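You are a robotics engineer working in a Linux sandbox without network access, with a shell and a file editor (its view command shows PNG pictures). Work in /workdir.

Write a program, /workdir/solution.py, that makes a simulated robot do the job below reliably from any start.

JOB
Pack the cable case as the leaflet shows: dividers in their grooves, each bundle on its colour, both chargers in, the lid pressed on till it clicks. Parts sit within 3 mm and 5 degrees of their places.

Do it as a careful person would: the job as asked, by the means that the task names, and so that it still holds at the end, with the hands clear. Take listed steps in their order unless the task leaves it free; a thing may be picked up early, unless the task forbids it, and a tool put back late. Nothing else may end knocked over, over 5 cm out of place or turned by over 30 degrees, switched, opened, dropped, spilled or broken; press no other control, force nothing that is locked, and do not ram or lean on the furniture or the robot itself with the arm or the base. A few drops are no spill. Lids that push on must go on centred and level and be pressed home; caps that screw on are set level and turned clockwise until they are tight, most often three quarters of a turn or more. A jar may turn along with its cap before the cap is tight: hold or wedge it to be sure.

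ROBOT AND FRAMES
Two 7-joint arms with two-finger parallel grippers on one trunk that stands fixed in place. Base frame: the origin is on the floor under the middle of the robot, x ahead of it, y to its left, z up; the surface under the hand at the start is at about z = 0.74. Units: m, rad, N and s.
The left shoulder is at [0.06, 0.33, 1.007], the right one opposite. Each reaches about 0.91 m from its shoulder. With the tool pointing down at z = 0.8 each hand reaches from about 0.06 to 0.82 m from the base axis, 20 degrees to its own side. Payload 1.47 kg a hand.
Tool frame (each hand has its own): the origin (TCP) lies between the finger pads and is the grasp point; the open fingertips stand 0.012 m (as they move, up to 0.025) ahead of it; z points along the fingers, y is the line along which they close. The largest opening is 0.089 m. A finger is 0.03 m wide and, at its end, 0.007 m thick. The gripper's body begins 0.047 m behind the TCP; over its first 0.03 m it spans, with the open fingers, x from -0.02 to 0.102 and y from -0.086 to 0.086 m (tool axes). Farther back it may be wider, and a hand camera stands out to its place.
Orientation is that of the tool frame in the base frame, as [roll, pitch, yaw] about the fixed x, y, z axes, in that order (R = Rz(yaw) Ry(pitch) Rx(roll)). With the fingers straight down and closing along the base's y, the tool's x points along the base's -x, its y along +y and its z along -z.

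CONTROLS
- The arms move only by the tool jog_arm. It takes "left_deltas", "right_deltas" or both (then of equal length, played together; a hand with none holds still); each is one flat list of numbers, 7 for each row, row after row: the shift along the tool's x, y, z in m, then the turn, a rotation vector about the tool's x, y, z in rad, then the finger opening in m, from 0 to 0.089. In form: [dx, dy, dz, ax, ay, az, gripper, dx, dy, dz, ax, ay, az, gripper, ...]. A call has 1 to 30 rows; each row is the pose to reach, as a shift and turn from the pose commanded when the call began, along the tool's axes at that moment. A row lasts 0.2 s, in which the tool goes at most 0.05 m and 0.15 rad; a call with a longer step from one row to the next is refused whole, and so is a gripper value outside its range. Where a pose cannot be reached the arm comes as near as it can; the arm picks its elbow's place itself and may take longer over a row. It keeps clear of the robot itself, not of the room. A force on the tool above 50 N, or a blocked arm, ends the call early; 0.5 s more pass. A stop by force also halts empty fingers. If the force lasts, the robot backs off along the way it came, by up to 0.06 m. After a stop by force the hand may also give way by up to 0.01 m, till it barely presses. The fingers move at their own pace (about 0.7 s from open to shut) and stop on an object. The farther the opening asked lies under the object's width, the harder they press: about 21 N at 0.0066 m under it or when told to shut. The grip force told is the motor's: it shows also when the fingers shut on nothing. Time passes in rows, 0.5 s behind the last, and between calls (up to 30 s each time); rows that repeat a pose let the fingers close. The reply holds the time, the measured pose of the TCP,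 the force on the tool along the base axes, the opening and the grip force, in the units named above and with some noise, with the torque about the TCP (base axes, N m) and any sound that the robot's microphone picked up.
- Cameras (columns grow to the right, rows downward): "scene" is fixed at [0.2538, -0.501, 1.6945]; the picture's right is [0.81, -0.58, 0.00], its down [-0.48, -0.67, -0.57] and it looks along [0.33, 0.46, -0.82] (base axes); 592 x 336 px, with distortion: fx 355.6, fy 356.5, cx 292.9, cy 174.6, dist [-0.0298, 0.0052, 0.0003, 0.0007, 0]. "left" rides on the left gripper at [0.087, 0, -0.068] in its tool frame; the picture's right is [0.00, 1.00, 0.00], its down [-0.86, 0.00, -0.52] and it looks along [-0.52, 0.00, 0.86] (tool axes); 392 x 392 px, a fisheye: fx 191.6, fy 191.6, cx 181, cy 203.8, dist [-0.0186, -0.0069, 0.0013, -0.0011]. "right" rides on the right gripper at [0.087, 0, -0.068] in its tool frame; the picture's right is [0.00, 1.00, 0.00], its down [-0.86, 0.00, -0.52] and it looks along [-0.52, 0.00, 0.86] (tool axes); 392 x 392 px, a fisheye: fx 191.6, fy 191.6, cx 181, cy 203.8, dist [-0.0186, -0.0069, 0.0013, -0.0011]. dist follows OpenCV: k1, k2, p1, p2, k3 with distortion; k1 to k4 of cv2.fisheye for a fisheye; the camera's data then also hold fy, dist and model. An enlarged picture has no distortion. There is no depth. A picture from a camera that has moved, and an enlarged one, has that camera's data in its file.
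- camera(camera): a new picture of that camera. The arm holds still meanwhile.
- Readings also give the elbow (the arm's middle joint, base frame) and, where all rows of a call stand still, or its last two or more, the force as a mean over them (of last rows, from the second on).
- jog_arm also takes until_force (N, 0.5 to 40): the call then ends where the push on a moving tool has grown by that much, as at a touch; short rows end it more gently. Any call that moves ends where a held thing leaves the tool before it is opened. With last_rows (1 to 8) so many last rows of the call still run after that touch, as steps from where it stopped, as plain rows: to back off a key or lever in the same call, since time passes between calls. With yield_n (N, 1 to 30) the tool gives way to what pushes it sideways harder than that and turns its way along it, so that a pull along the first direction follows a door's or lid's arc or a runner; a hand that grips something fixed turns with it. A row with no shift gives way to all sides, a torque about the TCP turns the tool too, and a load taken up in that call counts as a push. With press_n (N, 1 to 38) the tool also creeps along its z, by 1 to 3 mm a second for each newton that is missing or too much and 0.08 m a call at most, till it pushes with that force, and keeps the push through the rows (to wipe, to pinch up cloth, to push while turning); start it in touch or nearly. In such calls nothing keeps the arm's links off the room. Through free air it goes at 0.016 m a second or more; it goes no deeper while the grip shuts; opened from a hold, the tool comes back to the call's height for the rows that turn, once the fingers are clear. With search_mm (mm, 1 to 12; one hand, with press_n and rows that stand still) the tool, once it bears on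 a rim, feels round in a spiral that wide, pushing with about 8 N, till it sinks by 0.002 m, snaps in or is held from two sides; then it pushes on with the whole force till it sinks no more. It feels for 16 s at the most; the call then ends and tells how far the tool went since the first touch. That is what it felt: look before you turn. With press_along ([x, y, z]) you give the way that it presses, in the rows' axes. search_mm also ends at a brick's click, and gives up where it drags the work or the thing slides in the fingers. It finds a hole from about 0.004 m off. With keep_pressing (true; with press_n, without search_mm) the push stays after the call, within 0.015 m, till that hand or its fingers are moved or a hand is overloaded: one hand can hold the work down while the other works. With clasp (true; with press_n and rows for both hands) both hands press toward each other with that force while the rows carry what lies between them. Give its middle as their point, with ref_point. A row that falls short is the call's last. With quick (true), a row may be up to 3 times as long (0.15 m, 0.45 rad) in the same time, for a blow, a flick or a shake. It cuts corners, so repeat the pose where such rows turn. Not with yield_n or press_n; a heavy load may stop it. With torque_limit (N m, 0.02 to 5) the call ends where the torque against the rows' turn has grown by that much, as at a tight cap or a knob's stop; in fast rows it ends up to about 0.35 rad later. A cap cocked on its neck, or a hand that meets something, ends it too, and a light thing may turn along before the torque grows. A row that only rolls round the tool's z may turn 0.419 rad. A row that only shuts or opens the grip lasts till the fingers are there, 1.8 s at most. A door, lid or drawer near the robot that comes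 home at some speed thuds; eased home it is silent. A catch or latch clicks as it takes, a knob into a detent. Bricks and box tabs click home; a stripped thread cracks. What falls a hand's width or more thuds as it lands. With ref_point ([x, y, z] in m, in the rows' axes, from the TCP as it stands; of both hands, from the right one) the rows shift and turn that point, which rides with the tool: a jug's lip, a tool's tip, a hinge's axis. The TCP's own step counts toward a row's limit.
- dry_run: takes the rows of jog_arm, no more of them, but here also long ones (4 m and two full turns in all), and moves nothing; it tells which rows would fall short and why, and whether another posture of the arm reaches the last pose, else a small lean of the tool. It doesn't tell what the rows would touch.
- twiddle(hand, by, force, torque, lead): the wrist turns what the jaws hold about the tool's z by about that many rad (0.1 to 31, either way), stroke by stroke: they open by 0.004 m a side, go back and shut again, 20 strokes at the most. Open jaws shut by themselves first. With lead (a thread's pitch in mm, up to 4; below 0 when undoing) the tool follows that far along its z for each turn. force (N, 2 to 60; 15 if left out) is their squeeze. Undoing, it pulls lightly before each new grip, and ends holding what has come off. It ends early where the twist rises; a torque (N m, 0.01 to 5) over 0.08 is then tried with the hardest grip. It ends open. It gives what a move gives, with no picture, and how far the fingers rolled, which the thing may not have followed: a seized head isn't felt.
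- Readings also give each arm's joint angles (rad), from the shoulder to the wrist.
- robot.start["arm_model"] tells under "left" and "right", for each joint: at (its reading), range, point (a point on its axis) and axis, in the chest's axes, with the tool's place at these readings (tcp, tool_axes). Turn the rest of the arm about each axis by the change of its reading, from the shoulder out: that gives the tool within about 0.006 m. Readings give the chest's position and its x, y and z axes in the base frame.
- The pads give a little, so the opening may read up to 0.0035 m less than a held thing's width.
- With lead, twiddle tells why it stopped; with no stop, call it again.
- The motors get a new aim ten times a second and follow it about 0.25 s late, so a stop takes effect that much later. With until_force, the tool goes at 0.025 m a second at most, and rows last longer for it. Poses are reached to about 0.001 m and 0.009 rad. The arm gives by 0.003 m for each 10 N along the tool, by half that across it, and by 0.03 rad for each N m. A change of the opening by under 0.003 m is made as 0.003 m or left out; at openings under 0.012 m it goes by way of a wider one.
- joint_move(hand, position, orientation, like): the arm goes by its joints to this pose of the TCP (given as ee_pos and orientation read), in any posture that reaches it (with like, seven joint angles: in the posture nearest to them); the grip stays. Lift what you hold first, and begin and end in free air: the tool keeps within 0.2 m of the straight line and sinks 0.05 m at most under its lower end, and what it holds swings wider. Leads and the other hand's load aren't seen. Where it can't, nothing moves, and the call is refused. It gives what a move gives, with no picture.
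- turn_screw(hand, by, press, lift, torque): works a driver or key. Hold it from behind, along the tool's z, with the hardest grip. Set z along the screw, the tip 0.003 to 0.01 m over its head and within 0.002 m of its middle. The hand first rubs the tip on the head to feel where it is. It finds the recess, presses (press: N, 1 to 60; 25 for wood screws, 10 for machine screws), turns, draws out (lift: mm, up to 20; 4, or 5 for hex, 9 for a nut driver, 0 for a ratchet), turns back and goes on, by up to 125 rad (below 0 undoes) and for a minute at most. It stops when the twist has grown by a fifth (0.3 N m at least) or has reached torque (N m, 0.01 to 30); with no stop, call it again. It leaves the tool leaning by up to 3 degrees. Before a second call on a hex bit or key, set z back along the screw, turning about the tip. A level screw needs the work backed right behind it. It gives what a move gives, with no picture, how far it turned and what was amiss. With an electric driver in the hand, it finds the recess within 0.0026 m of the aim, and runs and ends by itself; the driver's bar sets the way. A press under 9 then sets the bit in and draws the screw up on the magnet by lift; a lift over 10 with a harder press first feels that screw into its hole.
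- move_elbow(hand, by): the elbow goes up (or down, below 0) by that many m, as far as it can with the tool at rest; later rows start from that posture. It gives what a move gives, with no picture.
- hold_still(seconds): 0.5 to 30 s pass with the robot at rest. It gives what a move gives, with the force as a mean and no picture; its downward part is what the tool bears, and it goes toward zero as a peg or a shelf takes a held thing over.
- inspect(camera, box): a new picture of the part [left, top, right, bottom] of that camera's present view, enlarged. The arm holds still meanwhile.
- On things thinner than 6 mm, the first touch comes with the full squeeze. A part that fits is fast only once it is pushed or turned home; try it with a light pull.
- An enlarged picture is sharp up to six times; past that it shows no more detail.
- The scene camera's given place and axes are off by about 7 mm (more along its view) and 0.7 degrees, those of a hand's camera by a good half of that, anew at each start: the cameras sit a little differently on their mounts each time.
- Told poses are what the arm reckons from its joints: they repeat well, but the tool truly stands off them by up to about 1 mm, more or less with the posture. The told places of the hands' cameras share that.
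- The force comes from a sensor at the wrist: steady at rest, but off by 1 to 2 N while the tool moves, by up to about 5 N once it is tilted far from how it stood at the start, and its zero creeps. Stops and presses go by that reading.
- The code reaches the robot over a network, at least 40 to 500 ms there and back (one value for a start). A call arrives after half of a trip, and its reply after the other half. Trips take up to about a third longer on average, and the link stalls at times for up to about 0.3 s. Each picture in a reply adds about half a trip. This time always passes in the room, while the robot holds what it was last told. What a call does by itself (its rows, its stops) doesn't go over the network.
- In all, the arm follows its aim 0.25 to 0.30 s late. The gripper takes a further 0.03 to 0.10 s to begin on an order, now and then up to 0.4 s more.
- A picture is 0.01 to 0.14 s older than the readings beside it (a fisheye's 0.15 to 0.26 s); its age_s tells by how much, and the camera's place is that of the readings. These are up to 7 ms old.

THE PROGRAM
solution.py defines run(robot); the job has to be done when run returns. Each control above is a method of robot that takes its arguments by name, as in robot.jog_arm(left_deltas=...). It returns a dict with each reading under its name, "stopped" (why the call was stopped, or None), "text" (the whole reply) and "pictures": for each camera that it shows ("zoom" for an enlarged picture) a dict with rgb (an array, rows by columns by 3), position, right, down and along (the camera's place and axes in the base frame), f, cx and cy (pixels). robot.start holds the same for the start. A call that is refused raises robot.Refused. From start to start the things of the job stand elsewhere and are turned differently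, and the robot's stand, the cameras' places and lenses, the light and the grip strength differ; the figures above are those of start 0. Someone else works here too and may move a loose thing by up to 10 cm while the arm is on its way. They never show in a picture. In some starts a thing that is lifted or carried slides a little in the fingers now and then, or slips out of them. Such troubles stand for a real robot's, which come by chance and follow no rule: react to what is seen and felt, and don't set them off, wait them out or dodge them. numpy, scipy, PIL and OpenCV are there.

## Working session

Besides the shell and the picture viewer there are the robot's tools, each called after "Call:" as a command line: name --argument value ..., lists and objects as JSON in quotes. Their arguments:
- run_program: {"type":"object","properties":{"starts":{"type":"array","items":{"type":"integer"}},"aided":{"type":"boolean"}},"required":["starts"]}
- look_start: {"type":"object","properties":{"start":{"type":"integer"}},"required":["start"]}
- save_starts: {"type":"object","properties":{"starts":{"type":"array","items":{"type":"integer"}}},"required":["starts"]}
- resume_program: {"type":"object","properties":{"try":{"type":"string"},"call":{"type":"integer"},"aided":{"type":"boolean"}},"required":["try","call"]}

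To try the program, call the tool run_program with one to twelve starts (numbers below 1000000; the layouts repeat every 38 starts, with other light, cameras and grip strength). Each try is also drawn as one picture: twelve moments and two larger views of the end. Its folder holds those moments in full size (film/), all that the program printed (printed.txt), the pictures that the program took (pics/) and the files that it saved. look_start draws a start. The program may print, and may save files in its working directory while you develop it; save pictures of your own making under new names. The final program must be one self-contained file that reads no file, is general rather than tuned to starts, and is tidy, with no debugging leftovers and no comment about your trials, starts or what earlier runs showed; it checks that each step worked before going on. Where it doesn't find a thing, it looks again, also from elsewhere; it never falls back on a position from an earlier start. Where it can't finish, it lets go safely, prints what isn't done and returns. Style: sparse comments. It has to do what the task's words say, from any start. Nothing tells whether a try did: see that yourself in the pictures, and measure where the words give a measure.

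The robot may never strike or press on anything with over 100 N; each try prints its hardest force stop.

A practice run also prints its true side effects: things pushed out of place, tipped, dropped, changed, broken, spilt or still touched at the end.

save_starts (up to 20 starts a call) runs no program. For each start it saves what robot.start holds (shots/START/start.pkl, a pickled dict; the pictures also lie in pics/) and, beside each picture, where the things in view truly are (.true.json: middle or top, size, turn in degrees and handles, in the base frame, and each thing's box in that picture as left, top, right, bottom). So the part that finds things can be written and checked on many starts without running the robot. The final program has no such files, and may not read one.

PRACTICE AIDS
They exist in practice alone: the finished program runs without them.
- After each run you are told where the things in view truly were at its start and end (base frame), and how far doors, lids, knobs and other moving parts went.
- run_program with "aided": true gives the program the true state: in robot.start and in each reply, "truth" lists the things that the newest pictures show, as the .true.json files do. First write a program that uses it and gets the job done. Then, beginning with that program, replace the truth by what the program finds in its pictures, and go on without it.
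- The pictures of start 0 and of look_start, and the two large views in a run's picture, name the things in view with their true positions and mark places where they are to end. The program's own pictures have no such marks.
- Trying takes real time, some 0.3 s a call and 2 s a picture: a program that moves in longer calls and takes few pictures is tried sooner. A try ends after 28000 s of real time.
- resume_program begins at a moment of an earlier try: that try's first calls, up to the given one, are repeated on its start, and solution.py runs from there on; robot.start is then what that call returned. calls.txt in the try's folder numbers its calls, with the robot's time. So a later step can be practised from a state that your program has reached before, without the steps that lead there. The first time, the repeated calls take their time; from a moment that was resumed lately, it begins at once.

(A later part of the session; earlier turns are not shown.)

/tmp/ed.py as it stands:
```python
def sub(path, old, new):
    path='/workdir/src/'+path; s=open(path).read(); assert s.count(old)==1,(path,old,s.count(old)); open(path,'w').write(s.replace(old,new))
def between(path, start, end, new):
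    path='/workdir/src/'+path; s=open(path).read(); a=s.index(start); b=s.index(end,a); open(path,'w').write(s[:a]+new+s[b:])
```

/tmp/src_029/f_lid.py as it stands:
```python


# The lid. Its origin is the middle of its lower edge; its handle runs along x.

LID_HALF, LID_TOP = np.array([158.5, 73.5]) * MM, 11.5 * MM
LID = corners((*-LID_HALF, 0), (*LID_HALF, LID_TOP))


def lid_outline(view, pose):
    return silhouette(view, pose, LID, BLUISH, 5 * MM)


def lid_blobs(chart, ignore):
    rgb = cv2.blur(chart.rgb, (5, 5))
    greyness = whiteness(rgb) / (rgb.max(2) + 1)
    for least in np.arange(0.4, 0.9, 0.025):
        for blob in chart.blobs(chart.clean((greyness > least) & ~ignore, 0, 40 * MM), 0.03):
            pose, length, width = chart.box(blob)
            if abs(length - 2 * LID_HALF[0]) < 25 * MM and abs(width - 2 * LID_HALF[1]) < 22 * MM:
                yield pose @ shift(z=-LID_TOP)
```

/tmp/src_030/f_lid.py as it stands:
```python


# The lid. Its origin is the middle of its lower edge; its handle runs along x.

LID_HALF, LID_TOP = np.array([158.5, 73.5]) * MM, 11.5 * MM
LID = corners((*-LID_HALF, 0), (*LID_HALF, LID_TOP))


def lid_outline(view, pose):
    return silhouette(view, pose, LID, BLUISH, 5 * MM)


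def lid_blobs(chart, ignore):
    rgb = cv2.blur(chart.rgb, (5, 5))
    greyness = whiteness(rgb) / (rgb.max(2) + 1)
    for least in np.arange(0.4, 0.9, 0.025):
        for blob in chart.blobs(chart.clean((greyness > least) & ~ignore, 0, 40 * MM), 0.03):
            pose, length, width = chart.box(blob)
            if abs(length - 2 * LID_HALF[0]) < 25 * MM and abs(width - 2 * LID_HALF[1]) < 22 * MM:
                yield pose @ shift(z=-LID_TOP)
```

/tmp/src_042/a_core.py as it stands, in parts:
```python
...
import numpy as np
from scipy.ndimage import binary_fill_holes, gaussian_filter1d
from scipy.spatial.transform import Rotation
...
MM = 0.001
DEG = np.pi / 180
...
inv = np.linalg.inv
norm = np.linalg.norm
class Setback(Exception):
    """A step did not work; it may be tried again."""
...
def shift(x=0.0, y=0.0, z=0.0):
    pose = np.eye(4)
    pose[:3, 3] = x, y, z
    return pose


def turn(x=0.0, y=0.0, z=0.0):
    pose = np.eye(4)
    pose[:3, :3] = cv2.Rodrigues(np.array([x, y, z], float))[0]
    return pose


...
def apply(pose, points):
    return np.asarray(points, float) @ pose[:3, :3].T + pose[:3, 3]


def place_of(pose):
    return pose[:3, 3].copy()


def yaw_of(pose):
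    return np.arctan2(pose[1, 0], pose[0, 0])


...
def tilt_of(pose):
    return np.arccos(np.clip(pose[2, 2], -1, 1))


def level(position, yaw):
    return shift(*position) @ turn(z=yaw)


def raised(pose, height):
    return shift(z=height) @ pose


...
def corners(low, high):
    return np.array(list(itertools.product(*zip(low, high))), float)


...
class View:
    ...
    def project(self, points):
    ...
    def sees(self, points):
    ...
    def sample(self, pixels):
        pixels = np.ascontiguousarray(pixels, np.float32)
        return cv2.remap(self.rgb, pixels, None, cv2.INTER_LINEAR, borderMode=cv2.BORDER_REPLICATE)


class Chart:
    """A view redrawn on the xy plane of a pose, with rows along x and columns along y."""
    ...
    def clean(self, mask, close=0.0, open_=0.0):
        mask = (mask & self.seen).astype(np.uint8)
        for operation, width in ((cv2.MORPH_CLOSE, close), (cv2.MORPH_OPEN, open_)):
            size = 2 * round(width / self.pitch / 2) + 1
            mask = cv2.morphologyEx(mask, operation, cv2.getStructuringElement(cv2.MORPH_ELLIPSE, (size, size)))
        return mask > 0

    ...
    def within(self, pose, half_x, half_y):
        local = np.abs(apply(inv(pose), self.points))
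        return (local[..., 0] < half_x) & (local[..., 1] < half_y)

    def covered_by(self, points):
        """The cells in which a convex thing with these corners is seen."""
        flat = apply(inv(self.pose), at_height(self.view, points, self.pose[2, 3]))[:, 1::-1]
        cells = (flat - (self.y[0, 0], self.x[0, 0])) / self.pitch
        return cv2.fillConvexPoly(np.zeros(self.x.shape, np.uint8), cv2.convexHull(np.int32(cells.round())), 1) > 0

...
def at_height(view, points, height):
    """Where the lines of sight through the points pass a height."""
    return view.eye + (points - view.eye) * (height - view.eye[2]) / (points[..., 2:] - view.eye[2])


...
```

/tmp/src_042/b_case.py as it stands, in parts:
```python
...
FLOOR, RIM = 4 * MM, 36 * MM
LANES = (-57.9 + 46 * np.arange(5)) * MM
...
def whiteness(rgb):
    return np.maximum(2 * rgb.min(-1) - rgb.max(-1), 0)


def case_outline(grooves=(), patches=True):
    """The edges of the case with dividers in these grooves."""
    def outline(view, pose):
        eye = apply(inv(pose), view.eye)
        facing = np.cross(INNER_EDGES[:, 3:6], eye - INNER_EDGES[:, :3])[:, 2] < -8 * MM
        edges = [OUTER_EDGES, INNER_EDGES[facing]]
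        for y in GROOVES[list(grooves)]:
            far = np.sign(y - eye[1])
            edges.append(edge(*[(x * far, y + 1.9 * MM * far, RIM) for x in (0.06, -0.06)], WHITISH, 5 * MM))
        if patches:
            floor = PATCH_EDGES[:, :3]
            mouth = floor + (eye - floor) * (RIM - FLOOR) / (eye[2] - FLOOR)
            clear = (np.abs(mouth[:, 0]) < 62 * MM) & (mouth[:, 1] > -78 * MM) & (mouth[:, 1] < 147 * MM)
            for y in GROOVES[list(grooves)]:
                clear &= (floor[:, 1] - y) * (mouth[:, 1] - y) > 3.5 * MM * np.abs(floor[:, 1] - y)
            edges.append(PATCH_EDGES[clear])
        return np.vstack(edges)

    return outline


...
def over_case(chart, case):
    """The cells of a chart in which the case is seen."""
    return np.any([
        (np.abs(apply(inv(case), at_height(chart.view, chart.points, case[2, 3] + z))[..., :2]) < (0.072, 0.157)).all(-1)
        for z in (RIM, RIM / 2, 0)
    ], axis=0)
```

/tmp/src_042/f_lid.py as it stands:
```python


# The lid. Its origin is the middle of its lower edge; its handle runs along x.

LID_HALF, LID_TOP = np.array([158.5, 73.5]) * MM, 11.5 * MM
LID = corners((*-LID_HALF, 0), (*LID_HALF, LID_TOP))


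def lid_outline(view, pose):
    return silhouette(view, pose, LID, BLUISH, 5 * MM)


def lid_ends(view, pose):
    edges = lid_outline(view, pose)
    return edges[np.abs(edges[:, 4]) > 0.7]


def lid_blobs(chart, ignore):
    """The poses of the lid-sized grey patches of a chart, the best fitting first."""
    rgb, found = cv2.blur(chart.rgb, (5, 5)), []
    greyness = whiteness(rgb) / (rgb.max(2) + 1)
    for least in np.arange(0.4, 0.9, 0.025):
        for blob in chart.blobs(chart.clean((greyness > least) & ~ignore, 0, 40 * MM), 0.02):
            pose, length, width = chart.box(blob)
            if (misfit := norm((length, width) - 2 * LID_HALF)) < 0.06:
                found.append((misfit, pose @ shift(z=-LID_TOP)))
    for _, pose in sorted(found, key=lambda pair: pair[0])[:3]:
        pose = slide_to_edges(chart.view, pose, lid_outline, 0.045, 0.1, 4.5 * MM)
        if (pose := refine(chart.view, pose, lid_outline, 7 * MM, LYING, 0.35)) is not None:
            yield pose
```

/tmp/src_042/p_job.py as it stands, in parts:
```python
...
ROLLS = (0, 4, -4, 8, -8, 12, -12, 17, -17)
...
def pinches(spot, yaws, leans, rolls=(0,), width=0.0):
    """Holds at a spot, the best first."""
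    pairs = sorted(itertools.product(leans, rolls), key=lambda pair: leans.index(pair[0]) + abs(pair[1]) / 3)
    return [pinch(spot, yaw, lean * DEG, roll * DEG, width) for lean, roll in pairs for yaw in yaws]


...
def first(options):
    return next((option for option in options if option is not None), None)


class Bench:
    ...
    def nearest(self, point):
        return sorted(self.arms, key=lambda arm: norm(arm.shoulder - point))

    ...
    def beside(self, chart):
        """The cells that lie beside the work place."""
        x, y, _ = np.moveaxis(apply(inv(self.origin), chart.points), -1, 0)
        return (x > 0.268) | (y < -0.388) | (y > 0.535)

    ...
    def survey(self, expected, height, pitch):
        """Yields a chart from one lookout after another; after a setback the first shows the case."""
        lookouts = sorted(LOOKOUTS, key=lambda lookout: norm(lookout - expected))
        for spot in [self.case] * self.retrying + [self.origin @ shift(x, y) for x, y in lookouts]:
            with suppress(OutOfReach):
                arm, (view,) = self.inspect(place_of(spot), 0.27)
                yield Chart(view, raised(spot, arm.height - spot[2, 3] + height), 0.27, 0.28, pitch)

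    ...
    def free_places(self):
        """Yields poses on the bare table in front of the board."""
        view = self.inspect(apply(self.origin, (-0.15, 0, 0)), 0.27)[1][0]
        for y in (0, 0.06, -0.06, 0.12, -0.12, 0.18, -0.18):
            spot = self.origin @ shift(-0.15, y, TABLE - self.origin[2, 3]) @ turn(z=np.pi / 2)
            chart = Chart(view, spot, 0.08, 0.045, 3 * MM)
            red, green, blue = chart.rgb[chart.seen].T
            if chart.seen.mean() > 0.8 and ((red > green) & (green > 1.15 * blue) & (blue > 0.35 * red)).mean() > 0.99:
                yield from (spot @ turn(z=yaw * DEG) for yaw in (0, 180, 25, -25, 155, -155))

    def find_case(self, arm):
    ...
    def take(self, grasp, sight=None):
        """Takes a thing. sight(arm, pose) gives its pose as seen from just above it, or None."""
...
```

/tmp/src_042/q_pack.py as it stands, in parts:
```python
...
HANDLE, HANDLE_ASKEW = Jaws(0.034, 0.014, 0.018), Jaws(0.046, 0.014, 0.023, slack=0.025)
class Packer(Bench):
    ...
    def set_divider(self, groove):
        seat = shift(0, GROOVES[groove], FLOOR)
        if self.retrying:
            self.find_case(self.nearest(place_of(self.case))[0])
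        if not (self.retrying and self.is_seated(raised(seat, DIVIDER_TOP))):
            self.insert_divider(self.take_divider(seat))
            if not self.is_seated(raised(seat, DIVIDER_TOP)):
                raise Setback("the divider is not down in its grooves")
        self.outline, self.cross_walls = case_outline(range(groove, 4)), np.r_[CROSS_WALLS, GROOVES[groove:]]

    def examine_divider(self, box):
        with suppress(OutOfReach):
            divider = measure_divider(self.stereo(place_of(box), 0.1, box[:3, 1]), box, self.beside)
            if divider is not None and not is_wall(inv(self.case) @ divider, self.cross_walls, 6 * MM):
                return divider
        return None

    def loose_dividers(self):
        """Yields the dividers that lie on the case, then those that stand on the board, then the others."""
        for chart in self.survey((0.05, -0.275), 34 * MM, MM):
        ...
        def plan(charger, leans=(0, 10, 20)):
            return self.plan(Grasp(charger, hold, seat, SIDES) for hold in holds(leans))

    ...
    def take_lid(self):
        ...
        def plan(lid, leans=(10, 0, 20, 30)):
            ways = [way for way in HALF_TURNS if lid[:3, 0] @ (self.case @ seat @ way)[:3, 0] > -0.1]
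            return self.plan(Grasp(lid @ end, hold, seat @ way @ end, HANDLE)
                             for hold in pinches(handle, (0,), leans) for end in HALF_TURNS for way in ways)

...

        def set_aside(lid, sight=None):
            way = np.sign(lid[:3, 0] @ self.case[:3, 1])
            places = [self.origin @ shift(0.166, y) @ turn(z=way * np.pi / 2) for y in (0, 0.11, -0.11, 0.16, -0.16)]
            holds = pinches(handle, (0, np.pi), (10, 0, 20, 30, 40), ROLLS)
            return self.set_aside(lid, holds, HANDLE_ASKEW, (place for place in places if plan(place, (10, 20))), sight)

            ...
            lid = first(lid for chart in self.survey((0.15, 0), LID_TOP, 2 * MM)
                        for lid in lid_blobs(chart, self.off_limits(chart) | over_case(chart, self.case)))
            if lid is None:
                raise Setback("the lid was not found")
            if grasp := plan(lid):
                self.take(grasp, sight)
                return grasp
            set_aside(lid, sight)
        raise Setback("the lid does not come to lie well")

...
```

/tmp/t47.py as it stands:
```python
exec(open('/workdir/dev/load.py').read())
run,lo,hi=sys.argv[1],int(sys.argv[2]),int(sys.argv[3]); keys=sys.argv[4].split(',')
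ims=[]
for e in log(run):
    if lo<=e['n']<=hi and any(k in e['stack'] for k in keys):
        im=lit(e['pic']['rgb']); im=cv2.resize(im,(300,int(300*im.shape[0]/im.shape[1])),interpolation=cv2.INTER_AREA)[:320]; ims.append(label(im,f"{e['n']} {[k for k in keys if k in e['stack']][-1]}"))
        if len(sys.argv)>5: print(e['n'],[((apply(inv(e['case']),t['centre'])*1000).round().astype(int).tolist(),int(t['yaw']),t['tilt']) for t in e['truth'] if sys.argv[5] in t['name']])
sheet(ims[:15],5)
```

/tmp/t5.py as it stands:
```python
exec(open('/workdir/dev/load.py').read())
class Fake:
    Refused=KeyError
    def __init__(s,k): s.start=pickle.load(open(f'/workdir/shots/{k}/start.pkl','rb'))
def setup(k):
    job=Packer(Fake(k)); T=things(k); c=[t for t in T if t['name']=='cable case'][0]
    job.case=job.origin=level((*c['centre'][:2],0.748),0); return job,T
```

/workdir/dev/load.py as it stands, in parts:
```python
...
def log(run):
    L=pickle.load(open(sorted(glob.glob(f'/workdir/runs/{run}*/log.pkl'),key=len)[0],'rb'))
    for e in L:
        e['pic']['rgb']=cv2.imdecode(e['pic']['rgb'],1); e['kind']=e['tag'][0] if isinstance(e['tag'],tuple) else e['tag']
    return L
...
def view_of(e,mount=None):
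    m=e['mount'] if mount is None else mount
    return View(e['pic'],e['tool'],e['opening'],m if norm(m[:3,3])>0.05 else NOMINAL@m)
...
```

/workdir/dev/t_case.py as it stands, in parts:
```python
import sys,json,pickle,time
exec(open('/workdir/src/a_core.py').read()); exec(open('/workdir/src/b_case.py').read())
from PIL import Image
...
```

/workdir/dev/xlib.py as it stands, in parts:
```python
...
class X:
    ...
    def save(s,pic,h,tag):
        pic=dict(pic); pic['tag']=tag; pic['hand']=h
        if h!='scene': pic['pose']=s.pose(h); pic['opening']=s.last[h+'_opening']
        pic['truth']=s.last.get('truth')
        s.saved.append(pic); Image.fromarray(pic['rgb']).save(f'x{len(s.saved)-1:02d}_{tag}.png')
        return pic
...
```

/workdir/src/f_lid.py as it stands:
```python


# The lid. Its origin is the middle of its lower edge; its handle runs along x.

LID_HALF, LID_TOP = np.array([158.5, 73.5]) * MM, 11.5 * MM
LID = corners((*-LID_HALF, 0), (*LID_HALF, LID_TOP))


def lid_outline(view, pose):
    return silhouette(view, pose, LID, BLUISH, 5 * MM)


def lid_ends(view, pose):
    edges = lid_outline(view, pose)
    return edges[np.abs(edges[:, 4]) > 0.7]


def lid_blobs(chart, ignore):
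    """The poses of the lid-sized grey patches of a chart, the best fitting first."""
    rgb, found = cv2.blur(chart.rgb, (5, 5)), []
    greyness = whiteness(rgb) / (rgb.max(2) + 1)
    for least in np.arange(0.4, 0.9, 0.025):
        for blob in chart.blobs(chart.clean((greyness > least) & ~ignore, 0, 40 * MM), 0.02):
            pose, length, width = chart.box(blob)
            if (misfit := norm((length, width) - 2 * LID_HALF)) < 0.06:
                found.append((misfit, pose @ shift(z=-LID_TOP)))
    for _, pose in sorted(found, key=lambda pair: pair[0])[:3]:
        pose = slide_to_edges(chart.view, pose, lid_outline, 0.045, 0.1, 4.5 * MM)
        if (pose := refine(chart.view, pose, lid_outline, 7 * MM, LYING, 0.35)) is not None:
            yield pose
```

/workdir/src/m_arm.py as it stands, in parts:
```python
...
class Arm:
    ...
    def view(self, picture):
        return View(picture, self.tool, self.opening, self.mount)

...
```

View /tmp/a.png

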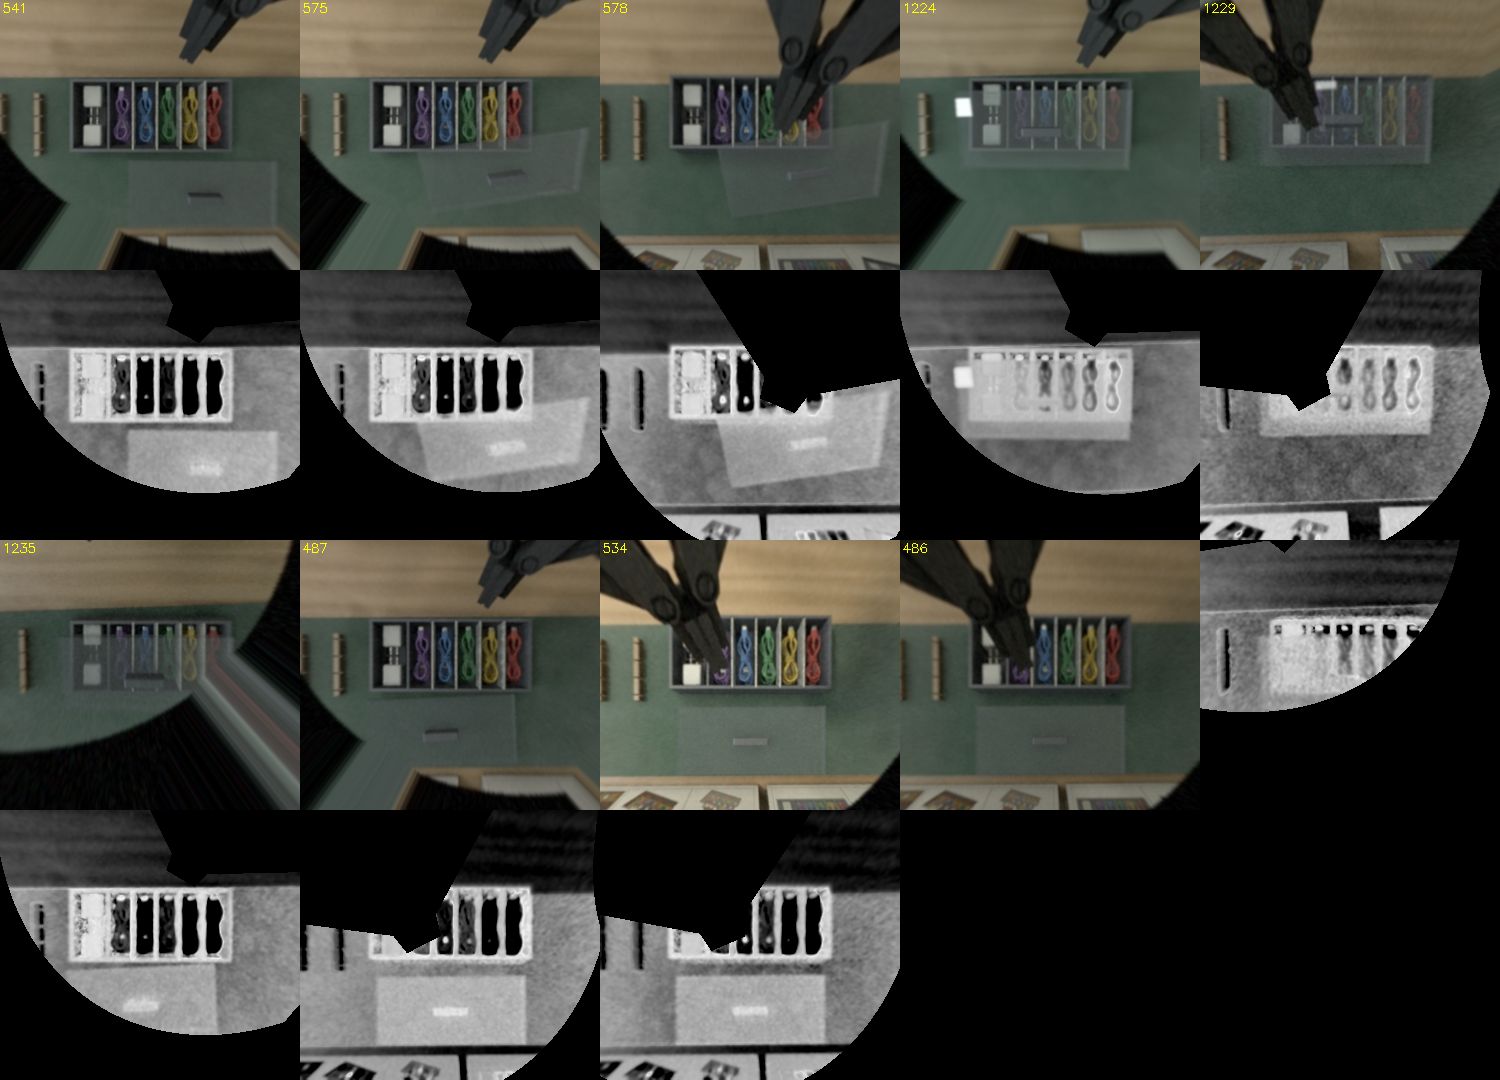

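```bash
cd /workdir; cat > /tmp/e1.py <<'E'
exec(open('/tmp/ed.py').read())
s=open('/workdir/src/f_lid.py').read()
s=s[:s.index('def lid_blobs')]+'''def resting(flat, case):
    """The pose in which the lid comes to rest over a place: on the board, on the case or leaning on it."""
    on_case = (np.abs(apply(inv(case) @ flat, LID_PLATE)[:, :2]) < (0.07, 0.155)).all(1)
    heights = ((RIM - 2 * MM) * on_case - SLOPES @ LID_PLATE[:, :2].T).max(1)
    lengthwise, crosswise = np.arctan(SLOPES[heights.argmin()])
    return raised(flat, case[2, 3] + heights.min() - flat[2, 3]) @ turn(x=crosswise, y=-lengthwise)


def haze_sinks(chart, ignore):
    """A map whose sum over a patch tells along how many metres of its outline the board turns greyer."""
    rgb = cv2.GaussianBlur(chart.rgb, (0, 0), 2 * MM / chart.pitch)
    slopes = np.array(np.gradient(whiteness(rgb) / (rgb.max(2) + 1))) / chart.pitch
    usable = binary_erosion(chart.seen & ~ignore & ~is_wood(chart.rgb), iterations=round(4 * MM / chart.pitch))
    down, right = usable * np.tanh(slopes / 25) * chart.pitch
    return -cv2.GaussianBlur(np.gradient(down, axis=0) + np.gradient(right, axis=1), (0, 0), 2 * MM / chart.pitch)


def spot_lid(chart, ignore, case):
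    """The lid's pose from the haze that it casts on the board, or None."""
    def evidence(pose):
        return sinks[chart.covered_by(apply(pose, LID))].sum()

    sinks, guesses = haze_sinks(chart, ignore), []
    for yaw in np.arange(0, 180, 2) * DEG:
        score = cv2.filter2D(sinks, -1, np.float32(chart.within(chart.pose @ turn(z=yaw), *LID_HALF)),
                             borderType=cv2.BORDER_CONSTANT)
        guesses.append((score.max(), level(chart.points.reshape(-1, 3)[score.argmax()], yaw_of(chart.pose) + yaw)))
    pose = max(guesses, key=lambda guess: guess[0])[1]
    for pitch, count in ((6 * MM, 4), (2 * MM, 2)):
        steps = np.arange(-count, count + 1) * pitch
        pose = max((resting(level(place_of(pose) + (x, y, 0), yaw_of(pose) + swing / 0.2), case)
                    for x, y, swing in itertools.product(steps, repeat=3)), key=evidence)
    return pose, evidence(pose)
'''
s=s.replace('''LID = corners((*-LID_HALF, 0), (*LID_HALF, LID_TOP))
''','''LID = corners((*-LID_HALF, 0), (*LID_HALF, LID_TOP))
LID_PLATE = np.mgrid[-1:1:22j, -1:1:11j, :1].reshape(3, -1).T * (*LID_HALF, 0)
SLOPES = np.mgrid[-0.24:0.24:17j, -0.45:0.45:31j].reshape(2, -1).T
''')
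open('/workdir/src/f_lid.py','w').write(s)
sub('a_core.py','import binary_fill_holes,','import binary_erosion, binary_fill_holes,')
sub('b_case.py','''def case_outline(''','''def is_wood(rgb):
    red, green, blue = np.moveaxis(rgb, -1, 0)
    return (red > green) & (green > 1.15 * blue) & (blue > 0.35 * red)


def case_outline(''')
sub('p_job.py','''            red, green, blue = chart.rgb[chart.seen].T
            if chart.seen.mean() > 0.8 and ((red > green) & (green > 1.15 * blue) & (blue > 0.35 * red)).mean() > 0.99:''','''            if chart.seen.mean() > 0.8 and is_wood(chart.rgb[chart.seen]).mean() > 0.99:''')
E
python3 /tmp/e1.py; cat > /tmp/t65.py <<'E'
exec(open('/tmp/t5.py').read())
job,_=setup(0)
for run in sys.argv[1:]:
    L=log(run); origin=[e for e in L if 'calibrate' not in e['stack']][0]['case']; job.origin=origin; seen=set(); last=None
    for e in L:
        if e['side']=='scene': continue
        t=[t for t in e['truth'] or [] if 'lid' in t['name']]
        if t: last=t[0]
        if 'take_lid' not in e['stack']: continue
        t=last; key=(tuple(np.round(e['tool'][:3,3],2)),tuple(np.round(t['centre'],2)))
        if key in seen: continue
        seen.add(key); v=view_of(e); case=e['case']; t0=time.time()
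        c=at_height(v,v.eye+v.camera[:3,:3]@(0,-0.33,0.94),0.77)
        ch=Chart(v,level(c,0),0.27,0.28,2*MM)
        pose,ev=spot_lid(ch,job.beside(ch)|over_case(ch,case),case)
        d=(apply(pose,(0,0,0.0145))-t['centre'])*1000
        print(run[-2:],e['n'],e['stack'][-4:-3],'look',(apply(inv(case),c)[:2]*1000).round(),'true',(apply(inv(case),t['centre'])*1000).round(),t['tilt'],'| ev %.2f'%ev,d.round(),round((yaw_of(pose)/DEG-t['yaw']+90)%180-90),round(tilt_of(pose)/DEG),'%.1fs'%(time.time()-t0))
E
python3 /tmp/t65.py 043_start44 042_start9 043_start45 043_start38 043_start39 043_start40 043_start41 043_start42 043_start43
```

```text
44 525 ['survey'] look [149.   1.] true [171.   1.  13.] 0 | ev 0.39 [1. 2. 1.] 0 0 1.0s
44 528 ['take'] look [169. -61.] true [171.   1.  13.] 0 | ev 0.18 [1. 3. 1.] 0 0 0.8s
44 541 ['survey'] look [0. 0.] true [170. 110.  13.] 0 | ev 0.31 [4. 1. 1.] 1 0 0.8s
44 544 ['take'] look [170.  47.] true [160. 192.  13.] 0 | ev 0.21 [ -0. -12.   1.] 1 0 0.8s
44 549 ['survey'] look [1. 0.] true [160. 192.  13.] 0 | ev 0.24 [4. 3. 1.] 0 0 0.8s
44 552 ['take'] look [160. 130.] true [160. 192.  13.] 0 | ev 0.29 [0. 2. 1.] 0 0 0.8s
44 575 ['survey'] look [-0. -0.] true [117. 104.  32.] 15 | ev 0.25 [-1.  3.  4.] -1 17 0.7s
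44 578 ['survey'] look [148.   0.] true [117. 104.  32.] 15 | ev 0.35 [-1.  3.  4.] -1 17 0.8s
44 583 ['survey'] look [ 149. -219.] true [117. 104.  33.] 15 | ev 0.17 [ 199. -303.  -19.] -8 0 0.8s
44 588 ['survey'] look [-132.   -1.] true [117. 104.  32.] 15 | ev 0.09 [-273.  -72.  -18.] -8 0 0.8s
44 593 ['survey'] look [  49. -274.] true [117. 104.  33.] 15 | ev 0.12 [ -87. -552.  -19.] 82 0 0.8s
44 598 ['survey'] look [ 76. 311.] true [117. 104.  32.] 15 | ev 0.26 [-2. -0.  4.] -1 17 0.8s
44 603 ['survey'] look [ -80. -240.] true [117. 104.  33.] 15 | ev 0.11 [-272. -306.  -19.] -8 0 0.8s
44 608 ['survey'] look [-64. 300.] true [117. 104.  32.] 15 | ev 0.09 [-270.  118.  -18.] -7 0 0.8s
44 613 ['survey'] look [-211. -172.] true [117. 104.  33.] 15 | ev 0.13 [-621. -140.  -19.] -8 0 0.8s
44 618 ['survey'] look [-212.  169.] true [117. 104.  32.] 15 | ev 0.09 [-275.   92.  -18.] -8 0 0.8s
44 621 ['survey'] look [117. 420.] true [117. 104.  32.] 15 | ev 0.12 [-89.  57.  15.] -82 12 0.9s
44 629 ['survey'] look [148.  -0.] true [117. 104.  32.] 15 | ev 0.34 [-1.  2.  4.] -1 17 0.8s
44 731 ['take'] look [118. 168.] true [117. 104.  32.] 15 | ev 0.18 [ 1. -4.  4.] 1 17 0.8s
44 795 ['take'] look [  16. -230.] true [117. 104.  33.] 15 | ev 0.07 [-116. -552.  -19.] 82 0 0.8s
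t9 1182 ['survey'] look [144. -25.] true [167. -25.  14.] 0 | ev 0.43 [-0.  0.  1.] 1 0 0.9s
t9 1185 ['take'] look [168.  47.] true [157. -84.  15.] 0 | ev 0.24 [ 6. 29. -0.] -1 0 0.8s
t9 1192 ['survey'] look [ 0. -0.] true [156. -85.  14.] 0 | ev 0.12 [ 4. -1.  1.] -2 0 0.9s
t9 1197 ['take'] look [149. -21.] true [156. -85.  14.] 0 | ev 0.25 [-1. -1.  1.] 0 0 0.8s
t9 1199 ['take'] look [160. -21.] true [156. -85.  14.] 0 | ev 0.25 [-1. -1.  1.] 0 0 0.8s
t9 1224 ['survey'] look [ 0. -0.] true [ 29. -15.  49.] 4 | ev 0.30 [-4.  1. -0.] 1 0 0.8s
t9 1229 ['survey'] look [144. -25.] true [ 29. -15.  49.] 4 | ev 0.33 [-4.  9. -0.] 2 0 0.8s
t9 1232 ['survey'] look [ 150. -245.] true [ 29. -15.  49.] 4 | ev 0.23 [-2.  0. -0.] 1 0 0.8s
t9 1235 ['survey'] look [-137.  -33.] true [ 29. -15.  49.] 4 | ev 0.16 [-192.    6.  -34.] 2 0 0.8s
t9 1238 ['survey'] look [  52. -302.] true [ 29. -15.  49.] 4 | ev 0.15 [  -5. -108.   -0.] 4 0 0.8s
t9 1243 ['survey'] look [ 64. 283.] true [ 29. -15.  49.] 4 | ev 0.16 [ 47. 434. -34.] -88 0 0.7s
t9 1248 ['survey'] look [ -80. -272.] true [ 29. -15.  49.] 4 | ev 0.11 [-188. -151.  -34.] 3 0 0.8s
t9 1253 ['survey'] look [-76. 269.] true [ 29. -15.  49.] 4 | ev 0.16 [-189.  161.  -34.] 2 0 0.8s
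t9 1258 ['survey'] look [-211. -206.] true [ 29. -15.  49.] 4 | ev 0.14 [-195. -183.  -34.] 3 0 0.8s
t9 1263 ['take'] look [-456. -165.] true [ 29. -15.  49.] 4 | ev 0.06 [-651. -127.  -34.] 64 0 0.7s
t9 1346 ['take'] look [-456.   31.] true [ 29. -15.  49.] 4 | ev 0.08 [-540.  -41.  -34.] -70 0 0.7s
t9 1367 ['take'] look [ -90. -237.] true [ 29. -15.  49.] 4 | ev 0.12 [-189. -190.  -34.] 2 0 0.8s
t9 1413 ['take'] look [-455. -191.] true [ 29. -15.  49.] 4 | ev 0.08 [-621. -207.  -34.] 2 0 0.7s
t9 1457 ['take'] look [-456. -147.] true [ 29. -15.  49.] 4 | ev 0.07 [-739.  -43.  -34.] 51 0 0.7s
t9 1467 ['survey'] look [144. -25.] true [ 29. -15.  49.] 4 | ev 0.32 [-2.  7. -0.] 1 0 0.8s
t9 1584 ['take'] look [-456.   14.] true [ 29. -15.  49.] 4 | ev 0.07 [-542.  -60.  -34.] -69 0 0.8s
t9 1630 ['take'] look [-456. -139.] true [ 29. -15.  49.] 4 | ev 0.07 [-685.  -69.  -34.] 59 0 0.8s
t9 1649 ['take'] look [ -93. -236.] true [ 29. -15.  49.] 4 | ev 0.12 [-190. -194.  -34.] 2 0 0.8s
45 474 ['survey'] look [150.   0.] true [162. -19.  14.] 0 | ev 0.46 [-2. -1.  1.] 0 0 0.8s
45 477 ['take'] look [163. -86.] true [162. -19.  14.] 0 | ev 0.23 [-1.  1.  1.] 1 0 0.8s
45 487 ['survey'] look [ 1. -0.] true [163. -19.  14.] 0 | ev 0.28 [ 4. -0.  1.] -1 0 0.8s
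45 492 ['take'] look [145.  48.] true [163. -19.  14.] 0 | ev 0.28 [-1. -1.  0.] 0 0 0.8s
45 508 ['take'] look [145.  46.] true [163. -19.  14.] 0 | ev 0.26 [-3. -3.  0.] -1 0 0.8s
45 510 ['take'] look [154.  46.] true [163. -19.  14.] 0 | ev 0.27 [-2. -1.  0.] -1 0 0.7s
38 534 ['survey'] look [150.   1.] true [173.   1.  14.] 0 | ev 0.33 [1. 0. 0.] 0 0 0.8s
38 537 ['take'] look [170.  65.] true [173.   1.  14.] 0 | ev 0.23 [ 1. -2.  0.] 0 0 0.7s
39 486 ['survey'] look [148.  75.] true [171.  76.  14.] 0 | ev 0.40 [ 1. -0.  0.] 0 0 0.8s
39 489 ['take'] look [171.  14.] true [171.  76.  14.] 0 | ev 0.22 [0. 2. 0.] 1 0 0.8s
40 523 ['survey'] look [149.  -1.] true [172.  -1.  14.] 0 | ev 0.39 [ 1. -0.  1.] 0 0 0.8s
40 526 ['take'] look [172.  70.] true [172.  -1.  14.] 0 | ev 0.24 [ 1. -1.  1.] 0 0 0.7s
41 486 ['survey'] look [149.  -1.] true [172.  -0.  14.] 0 | ev 0.41 [-1. -0.  0.] 1 0 0.8s
41 489 ['take'] look [171.  64.] true [172.  -0.  14.] 0 | ev 0.25 [-0. -1.  0.] -1 0 0.8s
42 525 ['survey'] look [147.   2.] true [171.   1.  14.] 0 | ev 0.42 [-1.  1.  0.] -1 0 0.8s
42 528 ['take'] look [172. -68.] true [171.   1.  14.] 0 | ev 0.23 [-1.  3.  0.] 1 0 0.8s
43 451 ['survey'] look [149.   1.] true [171.   1.  15.] 0 | ev 0.37 [ 2. -0. -0.] 0 0 0.8s
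43 454 ['take'] look [167.  70.] true [171.   1.  15.] 0 | ev 0.23 [ 1. -4. -0.] 0 0 0.9s
```

```bash
cd /workdir; cat > /tmp/e1.py <<'E'
exec(open('/tmp/ed.py').read())
s=open('/workdir/src/f_lid.py').read()
s=s[:s.index('def haze_sinks')]+'''def greyness(rgb):
    return whiteness(rgb) / (rgb.max(-1) + 1)


def haze_sinks(chart, ignore):
    """A map whose sum over a patch tells along how many metres of its outline the board turns greyer."""
    blur = 2 * MM / chart.pitch
    slopes = np.array(np.gradient(greyness(cv2.GaussianBlur(chart.rgb, (0, 0), blur)))) / chart.pitch
    usable = chart.seen & ~ignore & binary_erosion(~chart.clean(is_wood(chart.rgb), 8 * MM, 4 * MM), iterations=2)
    down, right = binary_erosion(usable, iterations=2) * np.tanh(slopes / 20) * chart.pitch
    return -cv2.GaussianBlur(np.gradient(down, axis=0) + np.gradient(right, axis=1), (0, 0), blur)


def is_veiled(view, case):
    """Whether the lanes' colours look washed out, as they do under the lid."""
    eye = apply(inv(case), view.eye)
    points = apply(case, [(x, y, 0.018) for x in np.linspace(-0.045, 0.045, 16) for y in LANES])
    points = points[view.sees(points) & np.tile(np.abs(LANES - eye[1]) < 0.45 * eye[2], 16)]
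    return len(points) > 24 and np.median(greyness(view.sample(view.project(points)[None]))) > 0.33


def spot_lid(chart, ignore, case):
    """The lid's pose from the haze that it casts on the board and on the case, or None."""
    def evidence(pose):
        return sinks[chart.covered_by(apply(pose, LID))].sum()

    def best_near(pose, pitches, score):
        for pitch in pitches:
            pose = max((resting(level(place_of(pose) + (x, y, 0), yaw_of(pose) + swing / 0.2), case)
                        for x, y, swing in itertools.product(np.arange(-4, 5) * pitch, repeat=3)), key=score)
        return pose

    sinks, guesses = haze_sinks(chart, ignore), []
    for yaw in np.arange(0, 180, 2) * DEG:
        patch = np.float32(chart.within(chart.pose @ turn(z=yaw), *LID_HALF))
        sums = cv2.filter2D(sinks, -1, patch, borderType=cv2.BORDER_CONSTANT)
        guesses.append((sums.max(), level(chart.points.reshape(-1, 3)[sums.argmax()], yaw_of(chart.pose) + yaw)))
    pose = best_near(max(guesses, key=lambda guess: guess[0])[1], (6 * MM, 1.5 * MM), evidence)
    DEBUG[:] = evidence(pose), is_veiled(chart.view, case)
    if evidence(pose) > 0.22:
        return pose
    if is_veiled(chart.view, case):
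        shut = apply(case @ turn(z=np.pi / 2), LID)[:, :2]
        return best_near(case @ turn(z=np.pi / 2), (8 * MM, 2 * MM),
                         lambda pose: evidence(pose) - 2 * norm(apply(pose, LID)[:, :2] - shut, axis=1).mean())
    return None
DEBUG=[0,0]
'''
open('/workdir/src/f_lid.py','w').write(s)
E
python3 /tmp/e1.py; cat > /tmp/t65.py <<'E'
exec(open('/tmp/t5.py').read())
job,_=setup(0); good=[]; none=[]; 
for run in sys.argv[1:]:
    L=log(run); origin=[e for e in L if 'calibrate' not in e['stack']][0]['case']; job.origin=origin; seen=set(); last=None
    for e in L:
        if e['side']=='scene': continue
        t=[t for t in e['truth'] or [] if 'lid' in t['name']]
        if t: last=t[0]
        if 'take_lid' not in e['stack'] or 'survey' not in e['stack']: continue
        t=last; key=(tuple(np.round(e['tool'][:3,3],2)),tuple(np.round(t['centre'],2)))
        if key in seen: continue
        seen.add(key); v=view_of(e); case=e['case']; t0=time.time()
        c=at_height(v,v.eye+v.camera[:3,:3]@(0,-0.33,0.94),0.77)
        ch=Chart(v,level(c,0),0.27,0.28,2*MM)
        pose=spot_lid(ch,job.beside(ch)|over_case(ch,case),case)
        if pose is None: none.append(round(DEBUG[0],2)); continue
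        d=(apply(pose,(0,0,0.0145))-t['centre'])*1000
        if norm(d)<5 and t['tilt']<1 and not DEBUG[1]: good.append(round(DEBUG[0],2)); continue
        print(run[-2:],e['n'],'look',(apply(inv(case),c)[:2]*1000).round(),'true',(apply(inv(case),t['centre'])*1000).round(),t['tilt'],'| ev %.2f %d'%tuple(DEBUG),d.round(),round((yaw_of(pose)/DEG-t['yaw']+90)%180-90),round(tilt_of(pose)/DEG),'%.1fs'%(time.time()-t0))
print('good',np.sort(good)); print('none',np.sort(none))
E
python3 /tmp/t65.py 043_start44 042_start9 043_start45 043_start38 043_start39 043_start40 043_start41 043_start42 043_start43 $(cd runs; for d in 03[0-9]_* 02[5-9]_*; do grep -lq "take_lid\|fit_lid" $d/trace.txt 2>/dev/null && echo $d; done)
```

```text
44 575 look [-0. -0.] true [117. 104.  32.] 15 | ev 0.30 0 [-3.  1.  4.] -1 17 0.9s
44 578 look [148.   0.] true [117. 104.  32.] 15 | ev 0.38 0 [1. 2. 4.] 0 17 0.9s
44 598 look [ 76. 311.] true [117. 104.  32.] 15 | ev 0.30 0 [-1.  0.  4.] -1 17 0.9s
44 629 look [148.  -0.] true [117. 104.  32.] 15 | ev 0.39 0 [0. 2. 4.] 0 17 0.9s
t9 1224 look [ 0. -0.] true [ 29. -15.  49.] 4 | ev 0.34 1 [-5.  1. -0.] 0 0 0.8s
t9 1229 look [144. -25.] true [ 29. -15.  49.] 4 | ev 0.36 1 [-4.  9. -0.] 2 0 0.9s
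t9 1232 look [ 150. -245.] true [ 29. -15.  49.] 4 | ev 0.25 0 [-3. -1. -0.] 1 0 0.9s
t9 1235 look [-137.  -33.] true [ 29. -15.  49.] 4 | ev 0.09 1 [-37.   8.  -0.] 0 0 1.3s
t9 1467 look [144. -25.] true [ 29. -15.  49.] 4 | ev 0.35 1 [-2.  8. -0.] 2 0 0.9s
11 552 look [-5.  0.] true [ 179. -189.   14.] 0 | ev 0.26 0 [ 5. -3.  0.] 0 0 0.9s
good [0.26 0.28 0.29 0.31 0.35 0.39 0.42 0.42 0.42 0.43 0.43 0.44 0.44 0.44 0.44 0.45 0.45 0.45 0.45 0.46 0.47 0.52]
none [0.04 0.05 0.06 0.07 0.08 0.08 0.08 0.1  0.11 0.12 0.12 0.13 0.14 0.15 0.15]
```

```bash
cd /workdir; cat > /tmp/e1.py <<'E'
exec(open('/tmp/ed.py').read())
sub('f_lid.py','''    DEBUG[:] = evidence(pose), is_veiled(chart.view, case)
    if evidence(pose) > 0.22:''','''    if evidence(pose) > 0.2:''')
sub('f_lid.py','DEBUG=[0,0]\n','')
between('q_pack.py','''        def set_aside(lid, sight=None):''','''        raise Setback("the lid does not come to lie well")''','''        if self.retrying:
            with suppress(Setback):
                self.find_case(self.nearest(place_of(self.case))[0])
        for _ in range(3):
            lid = first(spot_lid(chart, self.beside(chart) | over_case(chart, self.case), self.case)
                        for chart in self.survey((0.15, 0), 20 * MM, 2 * MM))
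            if lid is None:
                raise Setback("the lid was not found")
            lies_flat = lid[2, 3] < self.case[2, 3] + 2 * MM
            if lies_flat and (grasp := plan(lid)):
                self.take(grasp, sight)
                return grasp
            way = turn(z=np.sign(lid[:3, 0] @ self.case[:3, 1]) * np.pi / 2)
            places = (self.beside_case(y) @ way for y in (0, 0.11, -0.11, 0.16, -0.16))
            self.set_aside(lid, pinches(handle, (0, np.pi), (10, 0, 20, 30, 40), ROLLS), HANDLE_ASKEW,
                           (place for place in places if plan(place, (10, 20))), sight if lies_flat else None)
''')
sub('q_pack.py','self.beside_case(y) @ way','self.origin @ shift(0.166, y) @ way')
E
python3 /tmp/e1.py; cat > /tmp/t66.py <<'E'
exec(open('/workdir/dev/load.py').read())
L=log('042_start24'); print([(e['n'],e['stack'][-3]) for e in L if 'lay_bundle' in e['stack']][:70])
E
python3 /tmp/t66.py; head -30 runs/042_start24/printed.txt
```

```text
[(168, 'inspect'), (171, 'inspect'), (175, 'inspect'), (179, 'inspect'), (182, 'confirm'), (198, 'inspect'), (202, 'inspect'), (206, 'sight'), (220, 'inspect'), (223, 'hover'), (224, 'examine_lane'), (226, 'examine_lane'), (230, 'inspect'), (233, 'inspect'), (237, 'inspect'), (241, 'inspect'), (244, 'inspect'), (248, 'inspect'), (252, 'inspect'), (255, 'inspect'), (258, 'inspect'), (262, 'inspect'), (266, 'inspect'), (269, 'inspect'), (272, 'inspect'), (277, 'inspect'), (280, 'inspect'), (283, 'inspect'), (286, 'inspect'), (293, 'inspect'), (296, 'hover'), (297, 'examine_lane'), (299, 'examine_lane'), (303, 'inspect'), (306, 'inspect'), (310, 'inspect'), (314, 'inspect'), (317, 'inspect'), (321, 'inspect'), (325, 'inspect'), (328, 'inspect'), (331, 'inspect'), (335, 'inspect'), (339, 'inspect'),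 (342, 'inspect'), (345, 'inspect'), (350, 'inspect'), (353, 'inspect'), (356, 'inspect'), (359, 'inspect'), (366, 'inspect'), (369, 'hover'), (370, 'examine_lane'), (372, 'examine_lane'), (376, 'inspect'), (379, 'inspect'), (383, 'inspect'), (387, 'inspect'), (390, 'inspect'), (394, 'inspect'), (398, 'inspect'), (401, 'inspect'), (404, 'inspect'), (408, 'inspect'), (412, 'inspect'), (415, 'inspect'), (418, 'inspect'), (423, 'inspect'), (426, 'inspect'), (429, 'inspect')]
  ## drop 214 at [-153.   -2.   50.]
lay_bundle: the left arm the held thing left the tool
  # at 215
lay_bundle: the red bundle was not found
  # at 286
lay_bundle: the red bundle was not found
  # at 359
lay_bundle: the red bundle was not found
  # at 432
lay_bundle: the red bundle was not found
  # at 505
lay_bundle: it lies out of reach
  # at 544
lay_bundle: it is no longer where it was
  # at 584
lay_bundle: it is no longer where it was
  # at 624
lay_bundle: it is no longer where it was
  # at 664
lay_bundle: it lies out of reach
  # at 701
lay_bundle: it is no longer where it was
  # at 741
lay_bundle: it is no longer where it was
  # at 781
lay_bundle: it lies out of reach
  # at 818
lay_bundle: it is no longer where it was
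  # at 858
lay_bundle: it lies out of reach
```

```bash
cd /workdir; python3 /tmp/t47.py 042_start24 220 262 inspect,examine_lane,hover bundle | cut -c1-220 | head -4; cp /tmp/a.png /tmp/b.png;  python3 /tmp/t47.py 042_start24 512 600 inspect,examine_lane,hover,confirm,sight,stereo,free_places; python3 -c "
from PIL import Image
a=Image.open('/tmp/b.png');b=Image.open('/tmp/a.png');c=Image.new('RGB',(1500,1500));c.paste(a.crop((0,0,1500,620)),(0,0));c.paste(b,(0,620));c.save('/tmp/a.png')"
```

```text
220 [([-80, 105, 31], 2, 53), ([155, 352, 13], -2, 0), ([-18, 376, 9], 82, 20), ([-39, 275, 13], 1, 0), ([166, 214, 13], 0, 0)]
223 [([-80, 104, 31], 2, 53), ([156, 350, 13], -2, 0), ([-17, 375, 9], 82, 20), ([-38, 274, 13], 1, 0), ([167, 212, 13], 0, 0)]
224 [([-80, 104, 31], 2, 53), ([156, 350, 13], -2, 0), ([-18, 375, 9], 82, 20), ([-38, 274, 13], 1, 0), ([166, 212, 13], 0, 0)]
226 [([-81, 96, 32], -30, 53), ([156, 350, 13], -2, 0), ([-18, 375, 9], 82, 20), ([-38, 274, 13], 1, 0), ([166, 212, 13], 0, 0)]
```

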